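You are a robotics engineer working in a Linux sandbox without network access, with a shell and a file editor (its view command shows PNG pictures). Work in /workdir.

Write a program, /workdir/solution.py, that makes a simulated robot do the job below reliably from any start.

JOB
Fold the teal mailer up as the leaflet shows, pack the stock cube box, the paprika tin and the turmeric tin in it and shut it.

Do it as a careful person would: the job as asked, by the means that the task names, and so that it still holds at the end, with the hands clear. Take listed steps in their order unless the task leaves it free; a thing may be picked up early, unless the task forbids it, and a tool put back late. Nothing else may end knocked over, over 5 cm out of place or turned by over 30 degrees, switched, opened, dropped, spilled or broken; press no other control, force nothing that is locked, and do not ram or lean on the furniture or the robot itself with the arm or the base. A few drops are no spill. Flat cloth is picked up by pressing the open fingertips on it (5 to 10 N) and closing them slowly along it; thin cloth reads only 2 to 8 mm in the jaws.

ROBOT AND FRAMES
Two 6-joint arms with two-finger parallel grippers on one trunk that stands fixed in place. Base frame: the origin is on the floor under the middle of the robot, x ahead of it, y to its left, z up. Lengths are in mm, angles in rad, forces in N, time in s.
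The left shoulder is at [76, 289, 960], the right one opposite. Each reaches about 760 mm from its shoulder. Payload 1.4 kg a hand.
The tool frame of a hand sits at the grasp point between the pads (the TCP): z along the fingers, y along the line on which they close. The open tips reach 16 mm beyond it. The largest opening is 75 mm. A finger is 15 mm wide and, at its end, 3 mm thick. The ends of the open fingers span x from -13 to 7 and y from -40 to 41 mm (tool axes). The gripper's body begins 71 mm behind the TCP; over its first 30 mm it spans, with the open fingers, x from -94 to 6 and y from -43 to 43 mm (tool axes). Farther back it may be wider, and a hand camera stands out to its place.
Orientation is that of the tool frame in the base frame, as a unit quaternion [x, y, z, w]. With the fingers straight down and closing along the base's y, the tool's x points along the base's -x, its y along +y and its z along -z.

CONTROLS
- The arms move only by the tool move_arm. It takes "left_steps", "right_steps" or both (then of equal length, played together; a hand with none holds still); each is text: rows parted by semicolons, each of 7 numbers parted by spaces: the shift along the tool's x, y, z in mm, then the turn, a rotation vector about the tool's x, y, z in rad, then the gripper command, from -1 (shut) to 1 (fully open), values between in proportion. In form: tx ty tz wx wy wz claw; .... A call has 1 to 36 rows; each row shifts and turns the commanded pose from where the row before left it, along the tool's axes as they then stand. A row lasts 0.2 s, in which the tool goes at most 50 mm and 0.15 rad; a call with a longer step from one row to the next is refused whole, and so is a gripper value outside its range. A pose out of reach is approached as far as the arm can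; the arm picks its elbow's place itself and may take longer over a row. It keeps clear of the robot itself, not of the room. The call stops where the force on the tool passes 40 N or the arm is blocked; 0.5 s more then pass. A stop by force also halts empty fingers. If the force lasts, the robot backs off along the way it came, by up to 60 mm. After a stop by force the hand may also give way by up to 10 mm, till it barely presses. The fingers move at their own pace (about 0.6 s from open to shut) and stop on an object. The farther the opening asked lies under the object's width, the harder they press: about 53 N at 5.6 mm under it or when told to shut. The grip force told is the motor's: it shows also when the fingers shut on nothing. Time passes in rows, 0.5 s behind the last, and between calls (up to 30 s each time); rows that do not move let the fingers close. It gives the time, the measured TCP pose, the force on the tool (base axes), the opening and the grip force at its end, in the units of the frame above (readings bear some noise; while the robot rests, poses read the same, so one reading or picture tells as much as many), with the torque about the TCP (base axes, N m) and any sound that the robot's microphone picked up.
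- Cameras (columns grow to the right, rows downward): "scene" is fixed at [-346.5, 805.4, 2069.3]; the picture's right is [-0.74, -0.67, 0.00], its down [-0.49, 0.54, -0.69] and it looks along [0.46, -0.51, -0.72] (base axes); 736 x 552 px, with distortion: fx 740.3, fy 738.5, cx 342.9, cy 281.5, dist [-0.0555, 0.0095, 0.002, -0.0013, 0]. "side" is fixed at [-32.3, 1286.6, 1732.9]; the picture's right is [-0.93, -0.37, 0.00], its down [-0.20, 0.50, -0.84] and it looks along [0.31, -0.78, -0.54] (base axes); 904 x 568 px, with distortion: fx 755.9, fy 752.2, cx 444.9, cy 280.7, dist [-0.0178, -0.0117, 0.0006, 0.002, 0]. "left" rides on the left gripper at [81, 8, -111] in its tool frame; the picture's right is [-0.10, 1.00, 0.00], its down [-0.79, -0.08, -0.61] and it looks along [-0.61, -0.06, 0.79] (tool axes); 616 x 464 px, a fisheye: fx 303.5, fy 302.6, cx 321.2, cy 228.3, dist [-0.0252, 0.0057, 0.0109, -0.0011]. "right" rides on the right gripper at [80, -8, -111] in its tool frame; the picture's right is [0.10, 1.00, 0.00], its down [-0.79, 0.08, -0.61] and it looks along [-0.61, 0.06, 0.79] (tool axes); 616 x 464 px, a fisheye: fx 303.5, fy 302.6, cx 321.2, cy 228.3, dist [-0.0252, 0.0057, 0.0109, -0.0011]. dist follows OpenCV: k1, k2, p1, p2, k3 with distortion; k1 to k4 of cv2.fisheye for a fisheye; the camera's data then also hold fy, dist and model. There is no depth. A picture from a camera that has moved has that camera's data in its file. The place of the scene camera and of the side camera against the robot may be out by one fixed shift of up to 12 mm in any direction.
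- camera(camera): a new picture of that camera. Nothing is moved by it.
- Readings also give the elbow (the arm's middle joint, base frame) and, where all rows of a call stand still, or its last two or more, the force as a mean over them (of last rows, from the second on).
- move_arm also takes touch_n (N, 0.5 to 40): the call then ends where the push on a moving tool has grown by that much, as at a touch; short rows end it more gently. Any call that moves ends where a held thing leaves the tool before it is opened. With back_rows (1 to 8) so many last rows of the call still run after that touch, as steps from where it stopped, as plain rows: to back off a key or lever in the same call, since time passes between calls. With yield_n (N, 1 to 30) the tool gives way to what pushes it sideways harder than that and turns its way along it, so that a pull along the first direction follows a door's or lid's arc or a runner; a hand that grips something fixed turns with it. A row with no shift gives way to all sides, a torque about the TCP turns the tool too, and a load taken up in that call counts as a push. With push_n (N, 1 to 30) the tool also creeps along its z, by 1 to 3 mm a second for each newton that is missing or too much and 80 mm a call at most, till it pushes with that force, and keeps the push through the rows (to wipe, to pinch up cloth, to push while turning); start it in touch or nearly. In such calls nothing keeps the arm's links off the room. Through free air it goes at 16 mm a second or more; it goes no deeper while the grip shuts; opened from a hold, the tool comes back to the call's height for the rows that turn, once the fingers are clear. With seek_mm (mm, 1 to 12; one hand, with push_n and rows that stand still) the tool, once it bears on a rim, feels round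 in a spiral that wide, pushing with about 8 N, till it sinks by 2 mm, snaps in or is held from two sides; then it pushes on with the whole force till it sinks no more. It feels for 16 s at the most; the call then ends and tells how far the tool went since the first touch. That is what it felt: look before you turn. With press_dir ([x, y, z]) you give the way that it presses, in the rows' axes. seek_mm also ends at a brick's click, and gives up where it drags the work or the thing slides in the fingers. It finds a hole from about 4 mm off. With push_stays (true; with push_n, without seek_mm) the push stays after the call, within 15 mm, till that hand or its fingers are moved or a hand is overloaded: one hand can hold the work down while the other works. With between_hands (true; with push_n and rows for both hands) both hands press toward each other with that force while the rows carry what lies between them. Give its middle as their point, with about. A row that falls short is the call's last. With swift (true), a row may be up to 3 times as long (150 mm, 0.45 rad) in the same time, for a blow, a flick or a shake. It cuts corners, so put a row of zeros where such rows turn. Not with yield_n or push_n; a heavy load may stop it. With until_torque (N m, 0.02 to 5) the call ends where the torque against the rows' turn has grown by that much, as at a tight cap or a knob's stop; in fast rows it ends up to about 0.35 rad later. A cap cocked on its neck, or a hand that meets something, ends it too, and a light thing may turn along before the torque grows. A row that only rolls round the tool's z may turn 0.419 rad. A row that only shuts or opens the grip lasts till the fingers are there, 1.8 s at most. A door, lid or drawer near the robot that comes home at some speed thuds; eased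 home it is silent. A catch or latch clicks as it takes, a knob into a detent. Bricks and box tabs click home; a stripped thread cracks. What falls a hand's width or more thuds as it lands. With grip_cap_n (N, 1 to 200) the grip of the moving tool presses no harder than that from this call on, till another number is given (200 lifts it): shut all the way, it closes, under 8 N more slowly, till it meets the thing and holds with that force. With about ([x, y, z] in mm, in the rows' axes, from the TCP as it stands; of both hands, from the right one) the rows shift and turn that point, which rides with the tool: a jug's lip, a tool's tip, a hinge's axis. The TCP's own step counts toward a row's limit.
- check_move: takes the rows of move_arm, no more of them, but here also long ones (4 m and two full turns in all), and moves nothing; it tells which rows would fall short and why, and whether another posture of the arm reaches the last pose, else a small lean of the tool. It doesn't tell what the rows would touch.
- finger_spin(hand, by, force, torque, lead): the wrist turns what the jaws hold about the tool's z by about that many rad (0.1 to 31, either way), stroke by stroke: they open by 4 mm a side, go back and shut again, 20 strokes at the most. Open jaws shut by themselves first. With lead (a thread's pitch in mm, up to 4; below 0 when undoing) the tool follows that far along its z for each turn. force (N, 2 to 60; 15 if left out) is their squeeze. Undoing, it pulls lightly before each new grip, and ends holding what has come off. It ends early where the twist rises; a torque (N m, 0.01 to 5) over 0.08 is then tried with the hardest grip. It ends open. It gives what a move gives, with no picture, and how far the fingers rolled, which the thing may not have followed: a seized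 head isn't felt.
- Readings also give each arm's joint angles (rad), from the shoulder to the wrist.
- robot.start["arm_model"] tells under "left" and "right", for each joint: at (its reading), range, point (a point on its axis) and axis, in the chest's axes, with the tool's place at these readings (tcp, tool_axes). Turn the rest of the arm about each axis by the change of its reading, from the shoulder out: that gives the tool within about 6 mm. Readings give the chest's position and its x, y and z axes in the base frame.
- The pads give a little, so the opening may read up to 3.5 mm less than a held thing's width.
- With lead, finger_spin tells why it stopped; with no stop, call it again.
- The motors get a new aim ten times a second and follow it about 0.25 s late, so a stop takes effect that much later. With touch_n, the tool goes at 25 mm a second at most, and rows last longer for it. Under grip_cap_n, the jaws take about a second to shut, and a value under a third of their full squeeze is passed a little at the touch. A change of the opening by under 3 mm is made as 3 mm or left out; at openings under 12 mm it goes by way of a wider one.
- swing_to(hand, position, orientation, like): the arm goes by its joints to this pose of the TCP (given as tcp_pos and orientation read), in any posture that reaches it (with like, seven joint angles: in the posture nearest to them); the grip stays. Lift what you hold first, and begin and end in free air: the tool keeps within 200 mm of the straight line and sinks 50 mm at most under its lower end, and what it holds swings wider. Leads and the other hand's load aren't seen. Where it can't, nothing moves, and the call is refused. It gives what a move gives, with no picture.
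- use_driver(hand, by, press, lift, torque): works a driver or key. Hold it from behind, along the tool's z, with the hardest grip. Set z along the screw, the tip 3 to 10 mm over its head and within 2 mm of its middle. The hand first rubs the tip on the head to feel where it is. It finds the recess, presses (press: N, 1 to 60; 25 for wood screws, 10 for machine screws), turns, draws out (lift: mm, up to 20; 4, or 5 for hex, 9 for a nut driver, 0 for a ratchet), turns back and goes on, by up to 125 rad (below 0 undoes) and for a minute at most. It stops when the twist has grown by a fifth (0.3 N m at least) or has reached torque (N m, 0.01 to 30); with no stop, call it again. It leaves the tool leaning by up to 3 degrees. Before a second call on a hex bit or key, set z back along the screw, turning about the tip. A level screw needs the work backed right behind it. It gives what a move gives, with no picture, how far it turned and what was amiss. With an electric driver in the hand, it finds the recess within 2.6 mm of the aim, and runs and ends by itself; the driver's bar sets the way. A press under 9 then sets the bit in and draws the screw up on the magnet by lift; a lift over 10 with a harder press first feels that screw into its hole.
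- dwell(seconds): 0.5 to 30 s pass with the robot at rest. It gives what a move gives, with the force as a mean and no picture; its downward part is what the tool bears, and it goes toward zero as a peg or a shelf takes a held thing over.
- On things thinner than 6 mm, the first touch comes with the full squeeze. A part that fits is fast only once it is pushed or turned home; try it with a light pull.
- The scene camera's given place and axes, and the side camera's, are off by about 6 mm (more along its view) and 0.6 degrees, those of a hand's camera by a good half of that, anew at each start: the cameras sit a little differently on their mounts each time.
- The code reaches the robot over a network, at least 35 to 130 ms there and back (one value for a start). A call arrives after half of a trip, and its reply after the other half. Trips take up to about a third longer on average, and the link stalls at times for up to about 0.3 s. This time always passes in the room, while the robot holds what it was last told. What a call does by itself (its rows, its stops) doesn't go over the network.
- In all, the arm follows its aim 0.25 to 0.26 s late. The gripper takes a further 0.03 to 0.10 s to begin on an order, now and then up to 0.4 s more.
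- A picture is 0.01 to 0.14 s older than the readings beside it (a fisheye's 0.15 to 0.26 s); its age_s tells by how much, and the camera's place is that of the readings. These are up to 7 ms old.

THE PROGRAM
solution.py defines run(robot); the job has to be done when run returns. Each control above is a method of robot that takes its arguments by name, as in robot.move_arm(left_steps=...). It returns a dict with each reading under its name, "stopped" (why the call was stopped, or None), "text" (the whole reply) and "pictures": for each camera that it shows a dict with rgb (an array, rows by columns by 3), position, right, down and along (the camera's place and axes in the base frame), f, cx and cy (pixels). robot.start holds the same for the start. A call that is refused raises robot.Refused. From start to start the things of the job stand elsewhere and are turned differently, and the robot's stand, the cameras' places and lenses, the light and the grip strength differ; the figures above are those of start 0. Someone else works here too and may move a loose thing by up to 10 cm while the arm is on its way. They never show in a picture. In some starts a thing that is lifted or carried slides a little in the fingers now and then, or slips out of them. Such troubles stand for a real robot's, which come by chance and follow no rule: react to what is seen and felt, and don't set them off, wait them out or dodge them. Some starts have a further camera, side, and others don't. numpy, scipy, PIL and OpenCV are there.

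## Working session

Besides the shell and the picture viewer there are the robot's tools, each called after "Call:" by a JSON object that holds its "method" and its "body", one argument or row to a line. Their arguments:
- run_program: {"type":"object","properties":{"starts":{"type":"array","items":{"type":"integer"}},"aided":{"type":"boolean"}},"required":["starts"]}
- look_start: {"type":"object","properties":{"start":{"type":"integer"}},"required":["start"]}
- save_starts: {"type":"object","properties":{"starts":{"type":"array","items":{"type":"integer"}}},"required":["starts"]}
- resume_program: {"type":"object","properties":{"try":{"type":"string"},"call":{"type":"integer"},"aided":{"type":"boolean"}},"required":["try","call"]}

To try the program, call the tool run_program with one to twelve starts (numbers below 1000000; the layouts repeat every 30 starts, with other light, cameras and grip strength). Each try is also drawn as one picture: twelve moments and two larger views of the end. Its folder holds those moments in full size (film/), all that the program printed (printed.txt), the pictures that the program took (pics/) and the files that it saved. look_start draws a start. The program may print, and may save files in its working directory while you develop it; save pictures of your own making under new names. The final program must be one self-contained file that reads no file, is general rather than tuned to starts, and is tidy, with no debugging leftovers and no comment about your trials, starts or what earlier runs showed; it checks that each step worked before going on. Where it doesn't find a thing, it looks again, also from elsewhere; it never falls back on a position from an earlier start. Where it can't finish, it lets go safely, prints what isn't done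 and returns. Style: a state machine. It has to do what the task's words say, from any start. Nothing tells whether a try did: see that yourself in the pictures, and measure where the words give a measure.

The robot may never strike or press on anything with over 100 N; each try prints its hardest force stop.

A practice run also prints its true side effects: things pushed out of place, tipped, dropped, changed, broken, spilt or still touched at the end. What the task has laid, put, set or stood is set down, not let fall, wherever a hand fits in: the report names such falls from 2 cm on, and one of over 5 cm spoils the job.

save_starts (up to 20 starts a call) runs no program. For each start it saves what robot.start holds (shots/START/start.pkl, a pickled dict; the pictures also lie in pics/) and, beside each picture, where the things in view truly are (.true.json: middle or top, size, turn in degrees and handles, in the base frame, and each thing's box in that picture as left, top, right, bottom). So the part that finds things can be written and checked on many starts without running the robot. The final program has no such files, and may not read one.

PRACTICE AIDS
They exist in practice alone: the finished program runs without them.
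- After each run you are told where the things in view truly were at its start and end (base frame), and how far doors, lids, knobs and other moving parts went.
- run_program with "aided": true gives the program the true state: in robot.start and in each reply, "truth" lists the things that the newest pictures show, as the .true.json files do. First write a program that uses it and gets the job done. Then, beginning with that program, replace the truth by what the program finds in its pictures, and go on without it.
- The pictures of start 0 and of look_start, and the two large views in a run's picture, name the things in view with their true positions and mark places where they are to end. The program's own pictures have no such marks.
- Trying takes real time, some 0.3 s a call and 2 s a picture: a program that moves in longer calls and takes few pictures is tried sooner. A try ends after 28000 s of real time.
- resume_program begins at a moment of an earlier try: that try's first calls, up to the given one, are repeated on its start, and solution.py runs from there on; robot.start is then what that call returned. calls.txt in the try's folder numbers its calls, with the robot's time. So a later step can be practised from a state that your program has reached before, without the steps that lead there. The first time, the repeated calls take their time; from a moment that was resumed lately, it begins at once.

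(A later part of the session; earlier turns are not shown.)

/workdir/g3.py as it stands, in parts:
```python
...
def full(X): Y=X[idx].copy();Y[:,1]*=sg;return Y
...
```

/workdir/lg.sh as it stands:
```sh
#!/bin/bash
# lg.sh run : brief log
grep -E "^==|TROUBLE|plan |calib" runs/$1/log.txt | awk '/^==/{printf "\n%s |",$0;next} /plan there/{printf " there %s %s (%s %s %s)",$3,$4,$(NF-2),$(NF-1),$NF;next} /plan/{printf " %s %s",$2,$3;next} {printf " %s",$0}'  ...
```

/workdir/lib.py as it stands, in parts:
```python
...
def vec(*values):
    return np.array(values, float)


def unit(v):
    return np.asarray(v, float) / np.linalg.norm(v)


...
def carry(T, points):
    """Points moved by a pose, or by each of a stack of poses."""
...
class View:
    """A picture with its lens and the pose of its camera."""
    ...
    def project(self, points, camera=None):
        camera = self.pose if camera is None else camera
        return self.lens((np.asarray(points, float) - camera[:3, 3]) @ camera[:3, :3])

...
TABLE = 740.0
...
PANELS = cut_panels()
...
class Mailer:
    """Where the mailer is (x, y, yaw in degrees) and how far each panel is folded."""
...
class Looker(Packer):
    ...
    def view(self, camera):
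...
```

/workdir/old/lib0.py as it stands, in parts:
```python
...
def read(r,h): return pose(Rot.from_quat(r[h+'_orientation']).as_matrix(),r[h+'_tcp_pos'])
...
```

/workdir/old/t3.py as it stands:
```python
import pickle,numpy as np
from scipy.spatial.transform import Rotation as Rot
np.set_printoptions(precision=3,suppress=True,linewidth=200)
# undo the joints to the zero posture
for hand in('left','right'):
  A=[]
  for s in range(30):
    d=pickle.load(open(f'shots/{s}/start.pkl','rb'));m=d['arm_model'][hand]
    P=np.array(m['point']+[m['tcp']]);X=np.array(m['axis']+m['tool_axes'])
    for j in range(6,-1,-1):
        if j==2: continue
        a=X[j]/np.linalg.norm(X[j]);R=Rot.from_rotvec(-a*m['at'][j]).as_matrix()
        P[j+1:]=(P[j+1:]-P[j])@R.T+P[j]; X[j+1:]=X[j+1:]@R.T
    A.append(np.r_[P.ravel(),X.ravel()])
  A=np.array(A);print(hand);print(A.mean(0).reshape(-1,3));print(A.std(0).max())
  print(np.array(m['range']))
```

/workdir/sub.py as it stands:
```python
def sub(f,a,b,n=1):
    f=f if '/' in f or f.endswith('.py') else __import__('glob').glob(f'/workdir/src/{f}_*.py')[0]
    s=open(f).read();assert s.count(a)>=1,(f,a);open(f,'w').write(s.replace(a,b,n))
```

```bash
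cd /workdir; cat off.py lay.py; cat /tmp/t3.py; ./lg.sh 085_start0; ./lg.sh 085_start26
```

```text
exec(open('/workdir/lib.py').read());exec(open('/workdir/src/z_dev.py').read());exec(open('/workdir/lay.py').read())
import time
st=pickle.load(open('/workdir/shots/11/start.pkl','rb'))
class R_: start=st
class Planned(Exception): pass
class Off(Packer):
    quiet=False
    def note(s,t):
        if not s.quiet: print('  ',t,flush=True)
    def arrive(s,g): raise Planned
    def make_room(s,*a): raise Planned
def offline(place,angles={},far=700,edge=250,cls=None):
    b=Body(R_);b.robot=None;j=(cls or Off)(b);j.mailer=Mailer(place).bent(angles);j.room.board=BOARD.at(pose(p=(500,-500,746)));j.room.far=far;j.room.edge=edge
    for h in SIDE: b[h].aim=b[h].chain.solve(pose(DOWN,(270,450*SIDE[h],950)));b[h].width=0
    return j
def attempt(j,op):
    try: op(j)
    except Planned: return 'ok'
    except Misplaced as e: return e.args[0]
    except Trouble as e: return str(e)
KINDS=[f'{h}:{n}' for h in 'lr' for n in 'joint trunk easel table card things edge'.split()]+['arms','berth']
def worst(room,M,below=9):
    g=room.margins(list(M));return ' '.join(f'{n}={v:.0f}@{i}' for n,v,i in zip(KINDS,g.min(0),g.argmin(0)) if v<below)
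def ways_of(j,op):
    got=[]
    def grab(ways,*a,**k): got.extend(ways);raise Planned
    j.plan=grab;attempt(j,op);del j.plan;return got
def tune(op,angles,place,loose=(80,150,40),options=None,start={},wide=1.5,far=700,edge=250,tries=8,tag=''):
    j=offline(place,angles,far,edge);m=j.mailer
    for k,(build,free) in enumerate(ways_of(j,op)):
        if options and k not in options: continue
        f={n:(start.get(n,a),b*wide) for n,(a,b) in free.items()};f.update({n:(a,max(b,1e-3)) for n,a,b in zip(('x','y','yaw'),place,loose)})
        made=lambda p:build(m.moved([p['x'],p['y'],p['yaw']]),p);t=time.time()
        c,g,p=j.room.best(made,f,tries=tries,enough=1.0);j.moments=list(made(p))
        print(f'{tag} way{k} cost {c:.1f} m{g:.1f} {time.time()-t:.0f}s',' '.join(f'{n}={v:.0f}' for n,v in p.items()),'|',worst(j.room,j.moments),flush=True)
    return j
def show(j,idx,out='/tmp/plan.png'): draw([j.moments[i] for i in idx],out)
WALLS={'front':89,'back':89,'left wing':20,**{f'{h} {e} ear':-30 for h in SIDE for e in('front','back')}};EARS={**WALLS,**{f'{h} {e} ear':86 for h in SIDE for e in('front','back')}}
def rolled(h): return {h+' outer':90,h+' top':80,h+' inner':100,h+' front ear':90,h+' back ear':90}
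TRAY={'front':90,'back':90,**rolled('left'),**rolled('right')};HALF={**EARS,'front':90,'back':90,**rolled('right')}
OPEN={**TRAY,'flap':68,'left wing':103,'right wing':103,'lid':0}
OPS={'pinch':(lambda j:j.pinch_wing(),{}),'back':(lambda j:j.raise_back(),{'left wing':18}),
 'kinkF':(lambda j:j.kink('front',60),{'back':75,'left wing':20}),'setB':(lambda j:j.raise_back(160),{'back':74,'left wing':20,'front':30}),'front':(lambda j:j.press_front(),{'back':93,'left wing':20,'front':30,'left back ear':-30,'right back ear':-30}),
 'eLB':(lambda j:j.turn_ear('left','back'),WALLS),'eLF':(lambda j:j.turn_ear('left','front'),{**WALLS,'left back ear':86}),
 'eRB':(lambda j:j.turn_ear('right','back'),{**WALLS,'left back ear':86,'left front ear':86}),'eRF':(lambda j:j.turn_ear('right','front'),{**EARS,'right front ear':0}),
 'kinkR':(lambda j:j.kink('right outer',27),EARS),'rollR':(lambda j:j.roll_side('right'),{**EARS,'right outer':10}),
 'flatten':(lambda j:j.twist(['left'],'left wing',-22),HALF),
 'kinkL':(lambda j:j.kink('left outer',27),{**HALF,'left wing':-2}),'rollL':(lambda j:j.roll_side('left'),{**HALF,'left wing':-2,'left outer':10}),
 'flap':(lambda j:j.twist(['left','right'],'flap',118,-30),TRAY),'wingR':(lambda j:j.crimp_wing('right'),{**TRAY,'flap':68,'lid':-10}),
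 'wingL':(lambda j:j.crimp_wing('left'),{**TRAY,'flap':68,'lid':0,'right wing':103}),'tuck':(lambda j:j.tuck(),OPEN),'lid':(lambda j:j.press_lid(),{**OPEN,'lid':75,'flap':99})}
def furnished(s,safe_edge=True):
    place,g,edge=layout(s);j=offline(place,{},0,edge);j.room.far=max(j.mailer.cloud[:,0].max()+10,650)
    if safe_edge: j.room.edge=round(j.mailer.cloud[:,0].min()+10)
    yaw=g[BOX]['yaw']+90;j.room.board=BOARD.at(pose(rz(yaw),(*g['paprika tin']['centre'][:2],746)))
    j.goods.update({k:GOODS[k].at(pose(rz(yaw),g[k]['centre'])) for k in GOODS})
    return j
class Seq(Off):
    def note(s,t): s.log.append(t)
def sequence(s,names=None):
    j=furnished(s);j.__class__=Seq;out=[f'L{s} e{j.room.edge} f{j.room.far:.0f} {np.round(j.mailer.place)}'];t0=time.time()
    for n in names or OPS:
        op,A=OPS[n];j.mailer=Mailer(j.mailer.place).bent(A);j.may_move=True
        for k in range(3):
            j.log=[];r=attempt(j,op);c=j.log[0].split()[1:3]
            if isinstance(r,str):
                out.append(f'{n}:{float(c[0]):.0f}'+('' if float(c[0])<9 else '('+worst(j.room,j.moments,2)+')')+('' if r=='ok' else '!'));break
            j.log=[];rr=attempt(j,lambda j:(j.drag_to if not A or n=='back' else j.carry_to)(r))
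            if rr=='ok': j.mailer=Mailer(j.moments[-1][0].place).bent(A)
            out.append(f'[{n}:{float(c[0]):.0f}>{np.round(j.mailer.place).astype(int)}'.replace('  ',' ')+f' c{float(j.log[-1].split()[1]):.0f}'+'*'*(len(j.log)-1)+('' if rr=='ok' else '!')+']');j.may_move=k<1
    print(' '.join(out),f'{time.time()-t0:.0f}s',flush=True)
import json,glob,numpy as np
EDGE=[292,267,302,295,362,285,271,292,222,362,355,250,250,173,285,295,348,310,215,243,197,348,145,355,222,295,197,267,173,267]
def layout(s):
    T={}
    for f in glob.glob(f'/workdir/shots/{s}/pics/*.true.json'):
        for t in json.load(open(f))['things']: T[t['name']]=t
    m=T['teal mailer'];place=np.array([*m['centre'][:2],(m['yaw']+180)%180-90])
    g={k:T.get(k) for k in('stock cube box','paprika tin','turmeric tin','goods board')}
    return place,g,EDGE[s]
exec(open('/workdir/off.py').read())
for s in map(int,sys.argv[1:]): sequence(s)
   calibrated [425.8 112.4 -12.5] 0.99 20 M(433,108,-13)
lift left wing [57] t88 | 0.1 m11.2
raise back wall [73] t115 | 177.5 m-29.4 there 0.9 m4.1 (419 62 -0) 0.1 m11.0
raise back wall [93] t141 | 4.2 m4.7
crease front wall [142] t225 | 4.2 m1.5
raise front wall [162] t275 | 119.9 m-21.5 there 4.0 m2.6 (452 57 -12) 3.6 m2.1
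raise front wall [177] t316 | 2.8 m2.3
turn left back ear in [206] t365 | 9.8 m0.2
turn left back ear in [234] t418 | 9.4 m-0.9
turn left back ear in [261] t467 | 9.9 m-0.4
turn left front ear in [292] t523 | 2.1 m3.2
turn right back ear in [320] t569 | 0.7 m6.5
turn right front ear in [347] t617 | 2.8 m-0.7
crease right side [374] t665 | 17268.8 m-83.6 there 0.2 m10.4 (411 68 3) 3.5 m6.4
crease right side [387] t689 | 0.2 m10.6
roll right side in [407] t733 | 0.8 m3.7
flatten left wing [452] t791 | 2.3 m6.2
crease left side [475] t831 | 0.3 m10.7
roll left side in [495] t874 | 9.8 m1.5
fold flap [542] t935 | 1.5 m1.2
fold right wing [575] t992 | 1.8 m6.7
fold left wing [606] t1053 | 3.7 m5.1
pack turmeric tin [636] t1111 | 2.0 m2.9
fold left wing [664] t1153 | 6.6 m3.1
pack paprika tin [689] t1205 | 2.9 m2.6
pack stock cube box [707] t1236 | 0.9 m5.7
tuck flap in [735] t1277 | 4.0 m5.8
press lid shut [762] t1317 | 0.0 m18.6
None [781] t1350 |

   calibrated [322.9 -29.3 -5.3] 0.95 20 M(318,-35,-6)
lift left wing [57] t91 | 0.3 m11.9
raise back wall [73] t118 | 3.9 m0.5   TROUBLE no clear way for the right hand
raise back wall [113] t172 | 546.1 m-23.7 there 0.4 m8.2 (420 60 -0) 2.1 m4.9
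raise back wall [128] t214 | 0.4 m8.2   TROUBLE right hand out of reach, approached as far as the arm can: row 13 (row 13: the arm would meet the other arm; short by 16.0 mm and 0.035 rad)
crease front wall [135] t223 | 1.6 m4.9
raise back wall [155] t272 | 1.2 m5.6
raise front wall [196] t353 | 25.8 m-4.8 there 6.1 m0.9 (431 64 -22) 0.2 m7.0
raise front wall [209] t396 | 4.2 m1.4
turn left back ear in [239] t446 | 36.2 m-3.4 there 1.4 m3.6 (414 58 -1) 0.3 m15.8
turn left back ear in [252] t473 | 0.9 m4.7
turn left front ear in [279] t521 | 0.5 m5.9
raise front wall [305] t568 | 2.5 m3.4
turn right back ear in [331] t613 | 1.1 m4.6
turn right front ear in [358] t662 | 1.0 m5.0
crease right side [384] t709 | 11999.4 m-75.3 there 0.1 m10.6 (410 68 0) 0.4 m13.2
crease right side [397] t734 | 0.1 m10.7
roll right side in [417] t776 | 0.2 m7.6
roll right side in [458] t832 | 2.8 m2.8
roll right side in [492] t879 | 1.3 m7.9
raise front wall [526] t926 | 11.3 m-2.7
raise front wall [551] t973 |
```

```bash
cd /workdir; cat src/[a-y]_*.py > lib.py; cat > vis.py <<'EOF'
exec(open('/workdir/lib.py').read());exec(open('/workdir/src/z_dev.py').read())
import glob,time
def unpack(d):
    rgb=cv2.imdecode(d['png'],1)
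    v=View(dict(rgb=rgb,f=d['focal'][0],fy=d['focal'][1],cx=d['centre'][0],cy=d['centre'][1],dist=d['dist'],model='fisheye' if d['fisheye'] else '',right=d['pose'][:3,0],down=d['pose'][:3,1],along=d['pose'][:3,2],position=d['pose'][:3,3]))
    v.name=d['name'];v.hidden=np.float32(cv2.imdecode(d['hidden'],0));return v
def load(f):
    d=pickle.load(open(f,'rb'));d['views']=[unpack(v) for v in d['views']];d['true']=Mailer(*d['true']);d['guess']=Mailer(*d['guess']);return d
def crop(v,m,size=(480,400),lines=(),img=None,pad=30):
    P=v.project(m.cloud);lo=np.maximum(P.min(0)-pad,0);hi=np.minimum(P.max(0)+pad,v.size);c=(lo+hi)/2;S=min(np.array(size)/np.maximum(hi-lo,50))
    A=np.array([[S,0,size[0]/2-S*c[0]],[0,S,size[1]/2-S*c[1]]]);im=cv2.warpAffine(v.rgb if img is None else img,A,size,flags=cv2.INTER_CUBIC)
    for pts,col in lines:
        for p in pts@A[:,:2].T+A[:,2]:
            if np.isfinite(p).all() and np.abs(p).max()<5000: cv2.circle(im,(int(p[0]*16),int(p[1]*16)),12,col,-1,cv2.LINE_AA,4)
    return im
def save(rows,out='/tmp/v.png'):
    W=max(sum(i.shape[1] for i in r) for r in rows)
    cv2.imwrite(out,np.vstack([np.pad(np.hstack(r),((0,0),(0,W-sum(i.shape[1] for i in r)),(0,0))) for r in rows])[...,::-1])
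EOF
cat > /tmp/a.py <<'EOF'
exec(open('/workdir/vis.py').read())
for r in sorted(glob.glob('runs/08[35]_*')):
    fs=sorted(glob.glob(r+'/rec_*.pkl'));print(r,len(fs))
for f in sorted(glob.glob('runs/085_start0/rec_*.pkl')):
    d=pickle.load(open(f,'rb'));print(f[-8:-4],d['kind'][:4],[v['name'][:2] for v in d['views']],d['step'],end=' ; ')
rows=[]
for n in('0162','0374','0542'):
    d=load(f'runs/085_start0/rec_{n}.pkl');rows.append([crop(v,d['true']) for v in d['views']])
save(rows)
EOF
python3 /tmp/a.py
```

```text
runs/083_start0 19
runs/083_start11 9
runs/085_start0 55
runs/085_start13 53
runs/085_start14 7
runs/085_start20 9
runs/085_start26 40
runs/085_start4 0
0057 insp ['le', 'ri', 'sc', 'si'] find the mailer and the goods ; 0061 conf ['le', 'sc'] lift the left wing ; 0073 insp ['le', 'ri', 'sc', 'si'] lift the left wing ; 0079 conf ['le', 'ri', 'sc'] raise the back wall ; 0093 insp ['le', 'ri', 'sc', 'si'] raise the back wall ; 0099 conf ['le', 'ri', 'sc'] raise the back wall ; 0142 insp ['le', 'ri', 'sc', 'si'] raise the back wall ; 0148 conf ['le', 'ri', 'sc'] crease the front wall ; 0162 insp ['le', 'ri', 'sc', 'si'] crease the front wall ; 0167 conf ['le', 'sc'] raise the front wall ; 0177 insp ['le', 'ri', 'sc', 'si'] raise the front wall ; 0183 conf ['le', 'ri', 'sc'] raise the front wall ; 0206 insp ['le', 'ri', 'sc', 'si'] raise the front wall ; 0212 conf ['le', 'ri', 'sc'] turn the left back ear in ; 0234 insp ['le', 'ri', 'sc', 'si'] turn the left back ear in ; 0240 conf ['le', 'ri', 'sc'] turn the left back ear in ; 0261 insp ['le', 'ri', 'sc', 'si'] turn the left back ear in ; 0267 conf ['le', 'ri', 'sc'] turn the left back ear in ; 0292 insp ['le', 'ri', 'sc', 'si'] turn the left back ear in ; 0298 conf ['le', 'ri', 'sc'] turn the left front ear in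 ; 0320 insp ['le', 'ri', 'sc', 'si'] turn the left front ear in ; 0326 conf ['ri', 'le', 'sc'] turn the right back ear in ; 0347 insp ['le', 'ri', 'sc', 'si'] turn the right back ear in ; 0353 conf ['ri', 'le', 'sc'] turn the right front ear in ; 0374 insp ['le', 'ri', 'sc', 'si'] turn the right front ear in ; 0378 conf ['ri', 'sc'] crease the right side ; 0387 insp ['le', 'ri', 'sc', 'si'] crease the right side ; 0393 conf ['ri', 'le', 'sc'] crease the right side ; 0407 insp ['le', 'ri', 'sc', 'si'] crease the right side ; 0413 conf ['ri', 'le', 'sc'] roll the right side in ; 0452 insp ['le', 'ri', 'sc', 'si'] roll the right side in ; 0458 conf ['le', 'ri', 'sc'] flatten the left wing ; 0475 insp ['le', 'ri', 'sc', 'si'] flatten the left wing ; 0481 conf ['le', 'ri', 'sc'] crease the left side ; 0495 insp ['le', 'ri', 'sc', 'si'] crease the left side ; 0501 conf ['le', 'ri', 'sc'] roll the left side in ; 0542 insp ['le', 'ri', 'sc', 'si'] roll the left side in ; 0549 conf ['le', 'ri', 'sc'] fold the flap ; 0575 insp ['le', 'ri', 'sc', 'si'] fold the flap ; 0582 conf ['ri', 'le', 'sc'] fold the right wing ; 0606 insp ['le', 'ri', 'sc', 'si'] fold the right wing ; 0613 conf ['le', 'ri', 'sc'] fold the left wing ; 0636 insp ['le', 'ri', 'sc', 'si'] fold the left wing ; 0654 conf ['sc'] pack the turmeric tin ; 0664 insp ['le', 'ri', 'sc', 'si'] pack the turmeric tin ; 0671 conf ['le', 'ri', 'sc'] fold the left wing ; 0689 insp ['le', 'ri', 'sc', 'si'] fold the left wing ; 0697 conf ['sc'] pack the paprika tin ; 0707 insp ['le', 'ri', 'sc', 'si'] pack the paprika tin ; 0725 conf ['sc'] pack the stock cube box ; 0735 insp ['le', 'ri', 'sc', 'si'] pack the stock cube box ; 0741 conf ['le', 'ri', 'sc'] tuck the flap in ; 0762 insp ['le', 'ri', 'sc', 'si'] tuck the flap in ; 0767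 conf ['le', 'sc'] press the lid shut ; 0781 insp ['le', 'ri', 'sc', 'si'] press the lid shut ; 
```

View /tmp/v.png

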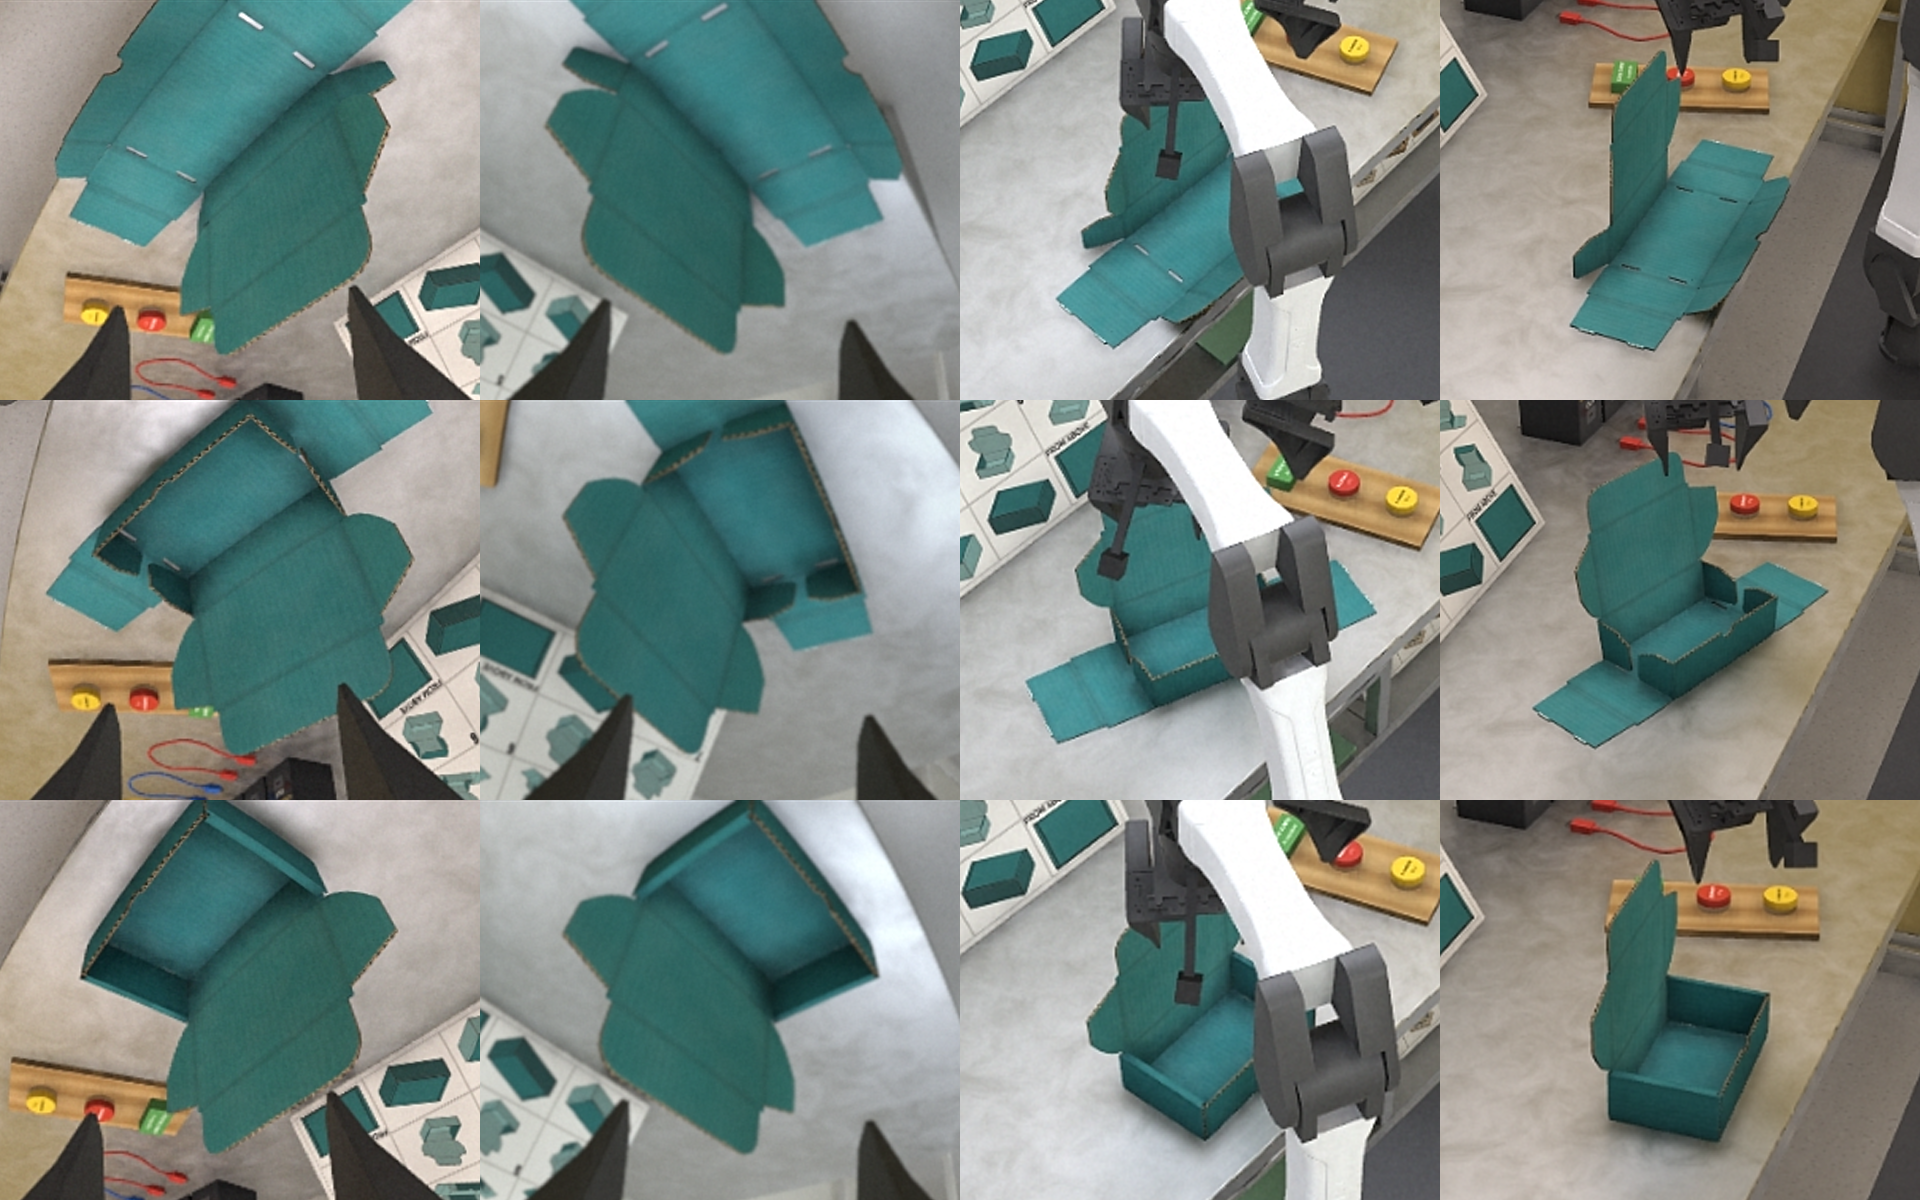

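```bash
cd /workdir; cat > src/k_judge.py <<'EOF'


# ---------------------------------------------------------------- seeing the mailer

NAMES = list(PANELS)
PARENTS = [NAMES.index(panel[0] or 'floor') for panel in PANELS.values()]
HINGES = np.array([panel[1] for panel in PANELS.values()])
LINEAGE = np.eye(len(NAMES), dtype=bool)
for child, parent in enumerate(PARENTS):
    LINEAGE[child] |= LINEAGE[parent]


def panel_map():
    """Which panel covers each square millimetre of the flat blank, with a narrow margin round it."""
    image = np.zeros((512, 512), np.uint8)
    for k, (_, _, outline) in enumerate(PANELS.values()):
        cv2.fillPoly(image, [np.int32(np.round(outline[:, ::-1] + (256, 160)))], k + 1)
    return np.where(image > 0, image, cv2.dilate(image, None)).astype(int) - 1


PANEL_MAP = panel_map()


def panel_at(u, v):
    return PANEL_MAP[np.clip(u + 160.5, 0, 511).astype(int), np.clip(v + 256.5, 0, 511).astype(int)]


def panel_edges(spacing=6.0):
    """Points round all panels: their panel, place and direction, and the crease that they lie on (0 on a cut edge)."""
    found = []
    for k, (_, _, outline) in enumerate(PANELS.values()):
        for a, b in zip(outline, np.roll(outline, -1, 0)):
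            count, along = round(np.linalg.norm(b - a) / spacing), unit(b - a)
            for point in a + (np.arange(count)[:, None] + 0.5) / max(count, 1) * (b - a):
                beyond = panel_at(*(point + 2.2 * vec(-along[1], along[0])))
                crease = k if beyond == PARENTS[k] != k else beyond if beyond > 0 and PARENTS[beyond] == k else 0
                found.append((k, (*point, 1.5), (*along, 0), crease))
    return [np.array(column) for column in zip(*found)]


EDGE_PANEL, EDGE_POINT, EDGE_ALONG, EDGE_CREASE = panel_edges()
SCANNED = {'front': (-5, 125), 'back': (-5, 125), 'lid': (-40, 95), 'flap': (-20, 125), 'ear': (-60, 125),
           'outer': (-5, 100), 'top': (-5, 100), 'inner': (-5, 110), 'wing': (-30, 130)}


def state_of(mailer):
    """The mailer as one row of numbers: x, y, yaw, and then the angles of all panels but the floor."""
    return np.r_[mailer.place, [mailer.angles[name] for name in NAMES[1:]]]


def mailer_of(state):
    return Mailer(state[:3], dict(zip(NAMES, (0.0, *state[3:]))))


def panel_poses(states):
    """For a stack of states the poses that take each panel from the flat blank to the room."""
    turns = np.tile(np.eye(4), (len(states), len(NAMES), 1, 1))
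    turns[..., :3, :3] = Rotation.from_rotvec(np.radians(states[:, 2:, None] * np.where(
        np.arange(len(NAMES))[:, None], (0, -1, 0), (0, 0, 1))).reshape(-1, 3)).as_matrix().reshape(turns[..., :3, :3].shape)
    poses = HINGES @ turns @ np.linalg.inv(HINGES)
    poses[:, 0, :3, 3] = np.c_[states[:, :2], np.full(len(states), TABLE)]
    for k in range(1, len(NAMES)):
        poses[:, k] = poses[:, PARENTS[k]] @ poses[:, k]
    return poses


class Sighting:
    """The edges of the mailer's panels as one camera would see them, for a stack of states."""

    def __init__(self, view, camera, states, poses, chosen=slice(None)):
        self.view, self.panel = view, EDGE_PANEL[chosen]
        back = np.linalg.inv(poses)
        eye = back[..., :3, :3] @ camera[:3, 3] + back[..., :3, 3]
        R, ray = poses[:, self.panel, :3, :3], eye[:, self.panel] - EDGE_POINT[chosen]
        face, crease = np.sign(ray[..., 2]), EDGE_CREASE[chosen]
        self.points = np.einsum('hnij,nj->hni', R, EDGE_POINT[chosen]) + poses[:, self.panel, :3, 3] + 1.5 * face[..., None] * R[..., 2]
        self.pixels = view.project(self.points, camera)
        tangent = view.project(self.points + np.einsum('hnij,nj->hni', R, EDGE_ALONG[chosen]), camera) - self.pixels
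        length = np.linalg.norm(tangent, axis=-1) + 1e-9
        self.normals = tangent[..., ::-1] * (1, -1) * (face / length)[..., None]
        local = carry(back, self.points[:, None]) - (0, 0, 1.5)
        depth = local[..., 2] / (local[..., 2] - eye[..., None, 2] + 1.5)
        behind = (depth > 0) & (depth < 1) & (np.abs(local[..., 2]) > 0.6)
        behind &= panel_at(*(local[..., k] + depth * (eye[..., None, k] - local[..., k]) for k in (0, 1))) == np.arange(len(NAMES))[:, None]
        sharp = (crease == 0) | (states[:, 2 + crease] * face < -35)
        slant = np.abs(ray[..., 2]) / np.linalg.norm(ray, axis=-1)
        self.weights = np.minimum(length, 0.8) * np.clip(10 * slant - 0.7, 0, 1) * (sharp & ~behind.any(1))

    def evidence(self, offsets, gap):
        """At offsets along the outward normals: how much like the border of a teal face the picture is, whether it is teal inside, and whether it is in plain view."""
        spots = np.float32(self.pixels[..., None, :] + np.r_[offsets - gap, offsets + gap][:, None] * self.normals[..., None, :])
        values = np.concatenate([cv2.remap(self.view.features, part, None, cv2.INTER_LINEAR) for part in spots.reshape(len(spots), -1, 2 * len(offsets), 2)])
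        inside, outside = np.split(np.moveaxis(values.reshape(*spots.shape[:-1], 3), -1, 0), 2, -1)
        strength = np.hypot(np.maximum(0, inside[0] - outside[0]), inside[1] - outside[1])
        return strength, np.clip(10 * inside[0] - 2, 0, 1), np.minimum(inside[2], outside[2]) > 0.5

    def support(self):
        strength, teal, plain = self.evidence(np.arange(-1.5, 1.6, 0.75), 1.5)
        best = (teal * strength).max(-1) / 0.13
        return self.weights * plain.all(-1) * (best ** 2 / (1 + best ** 2) - 0.4 - 0.6 * (1 - teal.max(-1)))
EOF
python3 - <<'EOF'
import sys;sys.path.insert(0,'/workdir')
from sub import sub
sub('b','''    def lens(self, X):''','''    @cached_property
    def features(self):
        """For each pixel how teal and how bright it is, and whether nothing hides it."""
        return cv2.GaussianBlur(np.dstack([self.teal, np.log(self.light + 10), 1 - self.hidden]), None, 0.7)

    def lens(self, X):''')
EOF
cat src/[a-y]_*.py > lib.py
cat > /tmp/a.py <<'EOF'
exec(open('/workdir/vis.py').read())
print(len(EDGE_PANEL),[(n,cv2.contourArea(np.float32(p[2]),True)>0) for n,p in PANELS.items()])
rows=[]
for n in('0374','0664'):
    d=load(f'runs/085_start0/rec_{n}.pkl');x=state_of(d['true'])[None];row=[]
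    for v in d['views'][:2]:
        t=time.time();S=Sighting(v,v.pose,x,panel_poses(x));s=S.support()[0];w=S.weights[0]>0.1;print(time.time()-t,s.sum(),S.weights.sum())
        P=S.pixels[0];row.append(crop(v,d['true'],(900,700),[(P[w&(s>0)],(255,255,0)),(P[w&(s<=0)],(255,0,255)),((P+2*S.normals[0])[w],(255,0,0))],pad=10))
    rows.append(row)
save(rows)
EOF
python3 /tmp/a.py
```

```text
968 [('floor', False), ('front', False), ('back', False), ('lid', False), ('flap', False), ('left front ear', False), ('right front ear', False), ('left back ear', False), ('right back ear', False), ('left outer', False), ('right outer', False), ('left top', False), ('right top', False), ('left inner', False), ('right inner', False), ('left wing', False), ('right wing', False)]
2.4702799320220947 -45.72331725437467 172897.55413091998
1.4494035243988037 -78.29903743854143 143839.22660855373
1.3692617416381836 -190.11874721257516 259448.19143068674
1.773207664489746 -176.97033546858205 264417.11454360245
```

View /tmp/v.png

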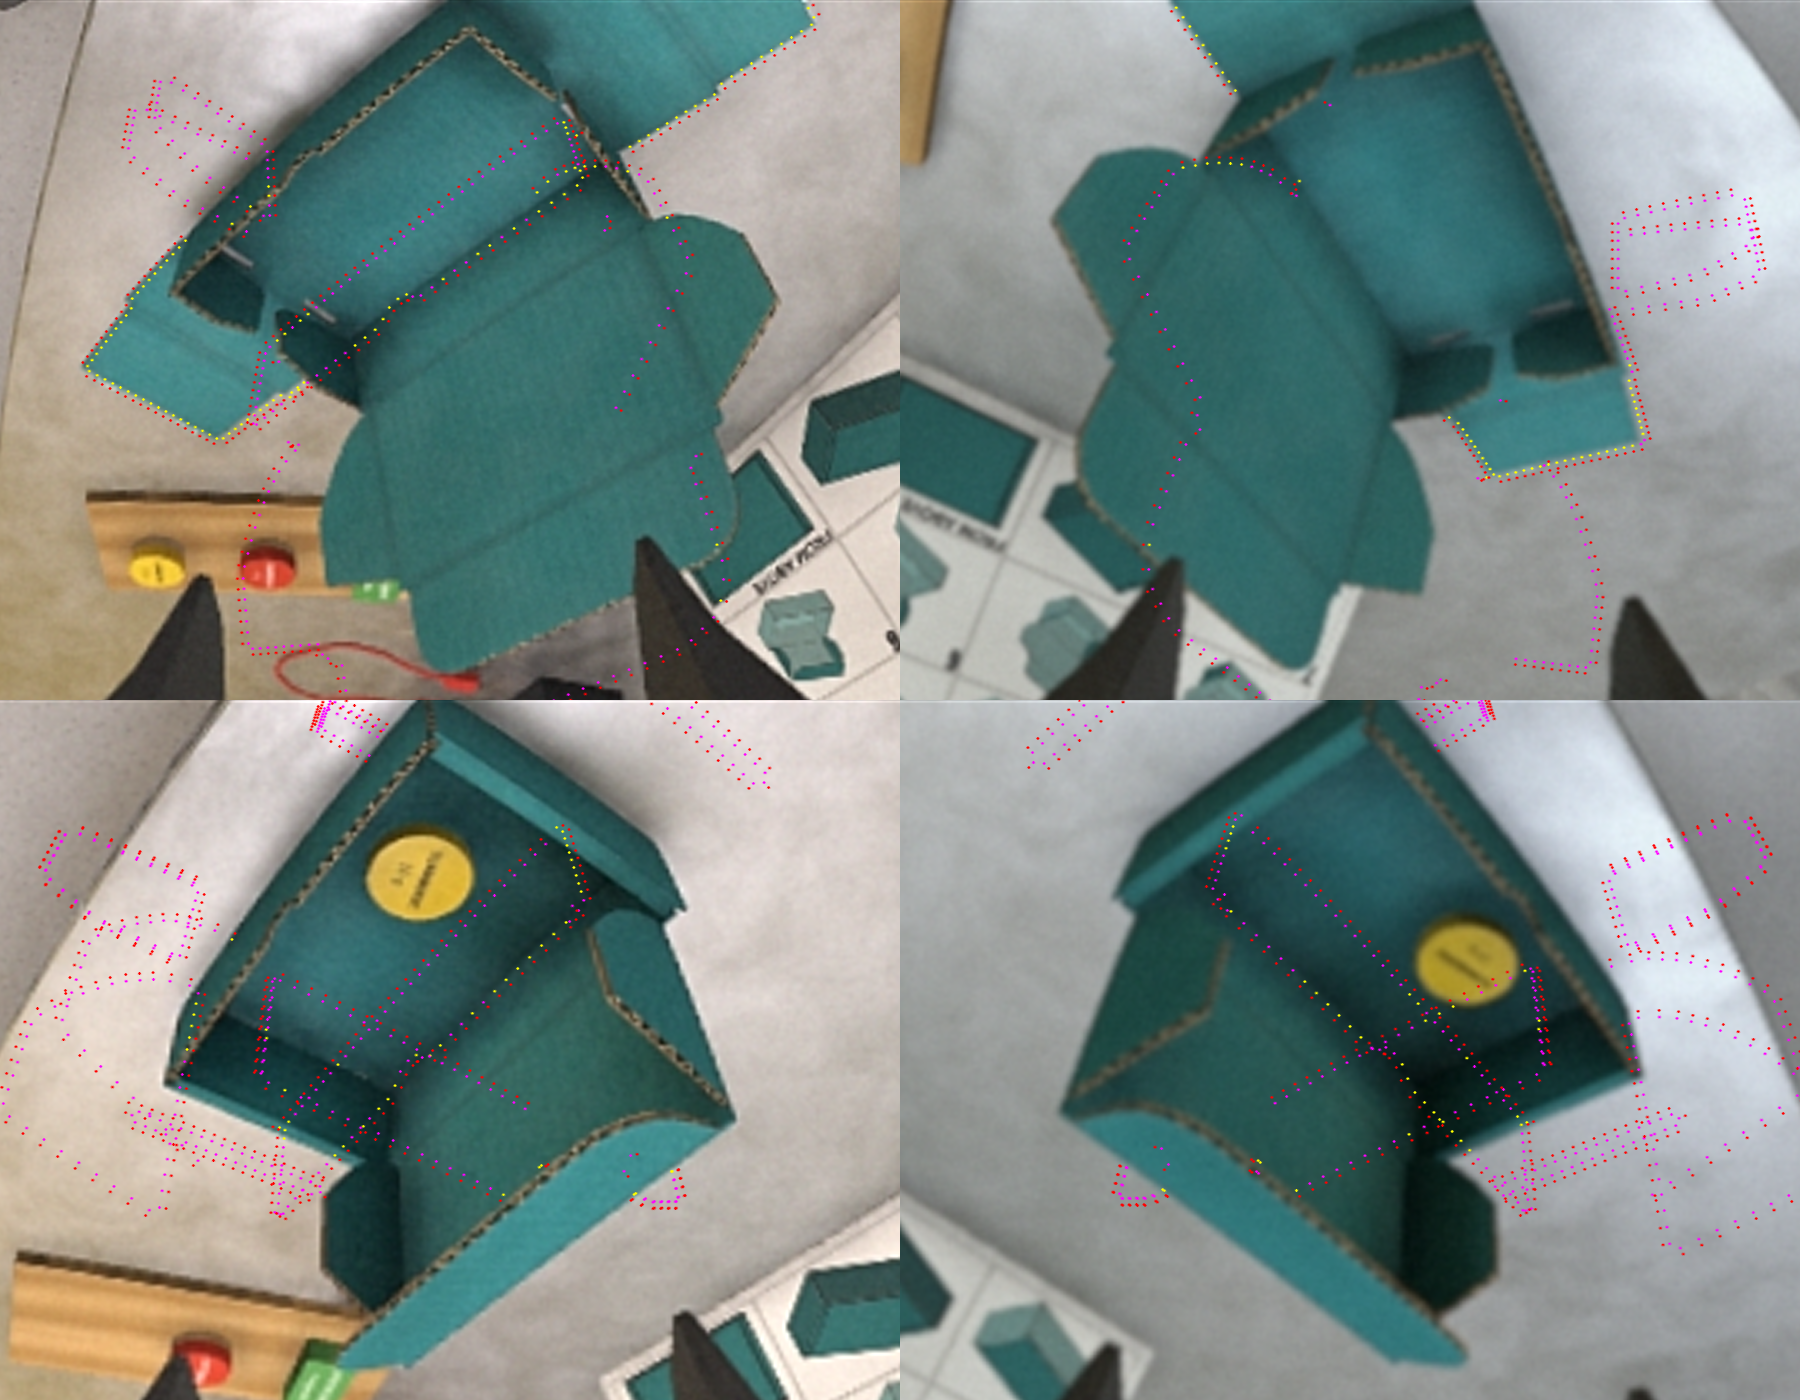

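```bash
cd /workdir; python3 - <<'EOF'
import sys;sys.path.insert(0,'/workdir')
from sub import sub
sub('k',"R, ray = poses[:, self.panel, :3, :3], eye","R, ray = poses[:, self.panel, :3], eye")
sub('k',"np.einsum('hnij,nj->hni', R, EDGE_POINT[chosen]) + poses[:, self.panel, :3, 3] +","np.einsum('hnij,nj->hni', R[..., :3], EDGE_POINT[chosen]) + R[..., 3] +")
sub('k',"np.einsum('hnij,nj->hni', R, EDGE_ALONG","np.einsum('hnij,nj->hni', R[..., :3], EDGE_ALONG")
EOF
cat src/[a-y]_*.py > lib.py; python3 /tmp/a.py | tail -4
```

```text
0.0037806034088134766 88.54576690734258 228.56409738618726
0.00841069221496582 60.112506160715824 195.2609128972162
0.0037178993225097656 118.11410772834381 247.31813215478658
0.003674745559692383 109.07037718273281 254.31311081430795
```

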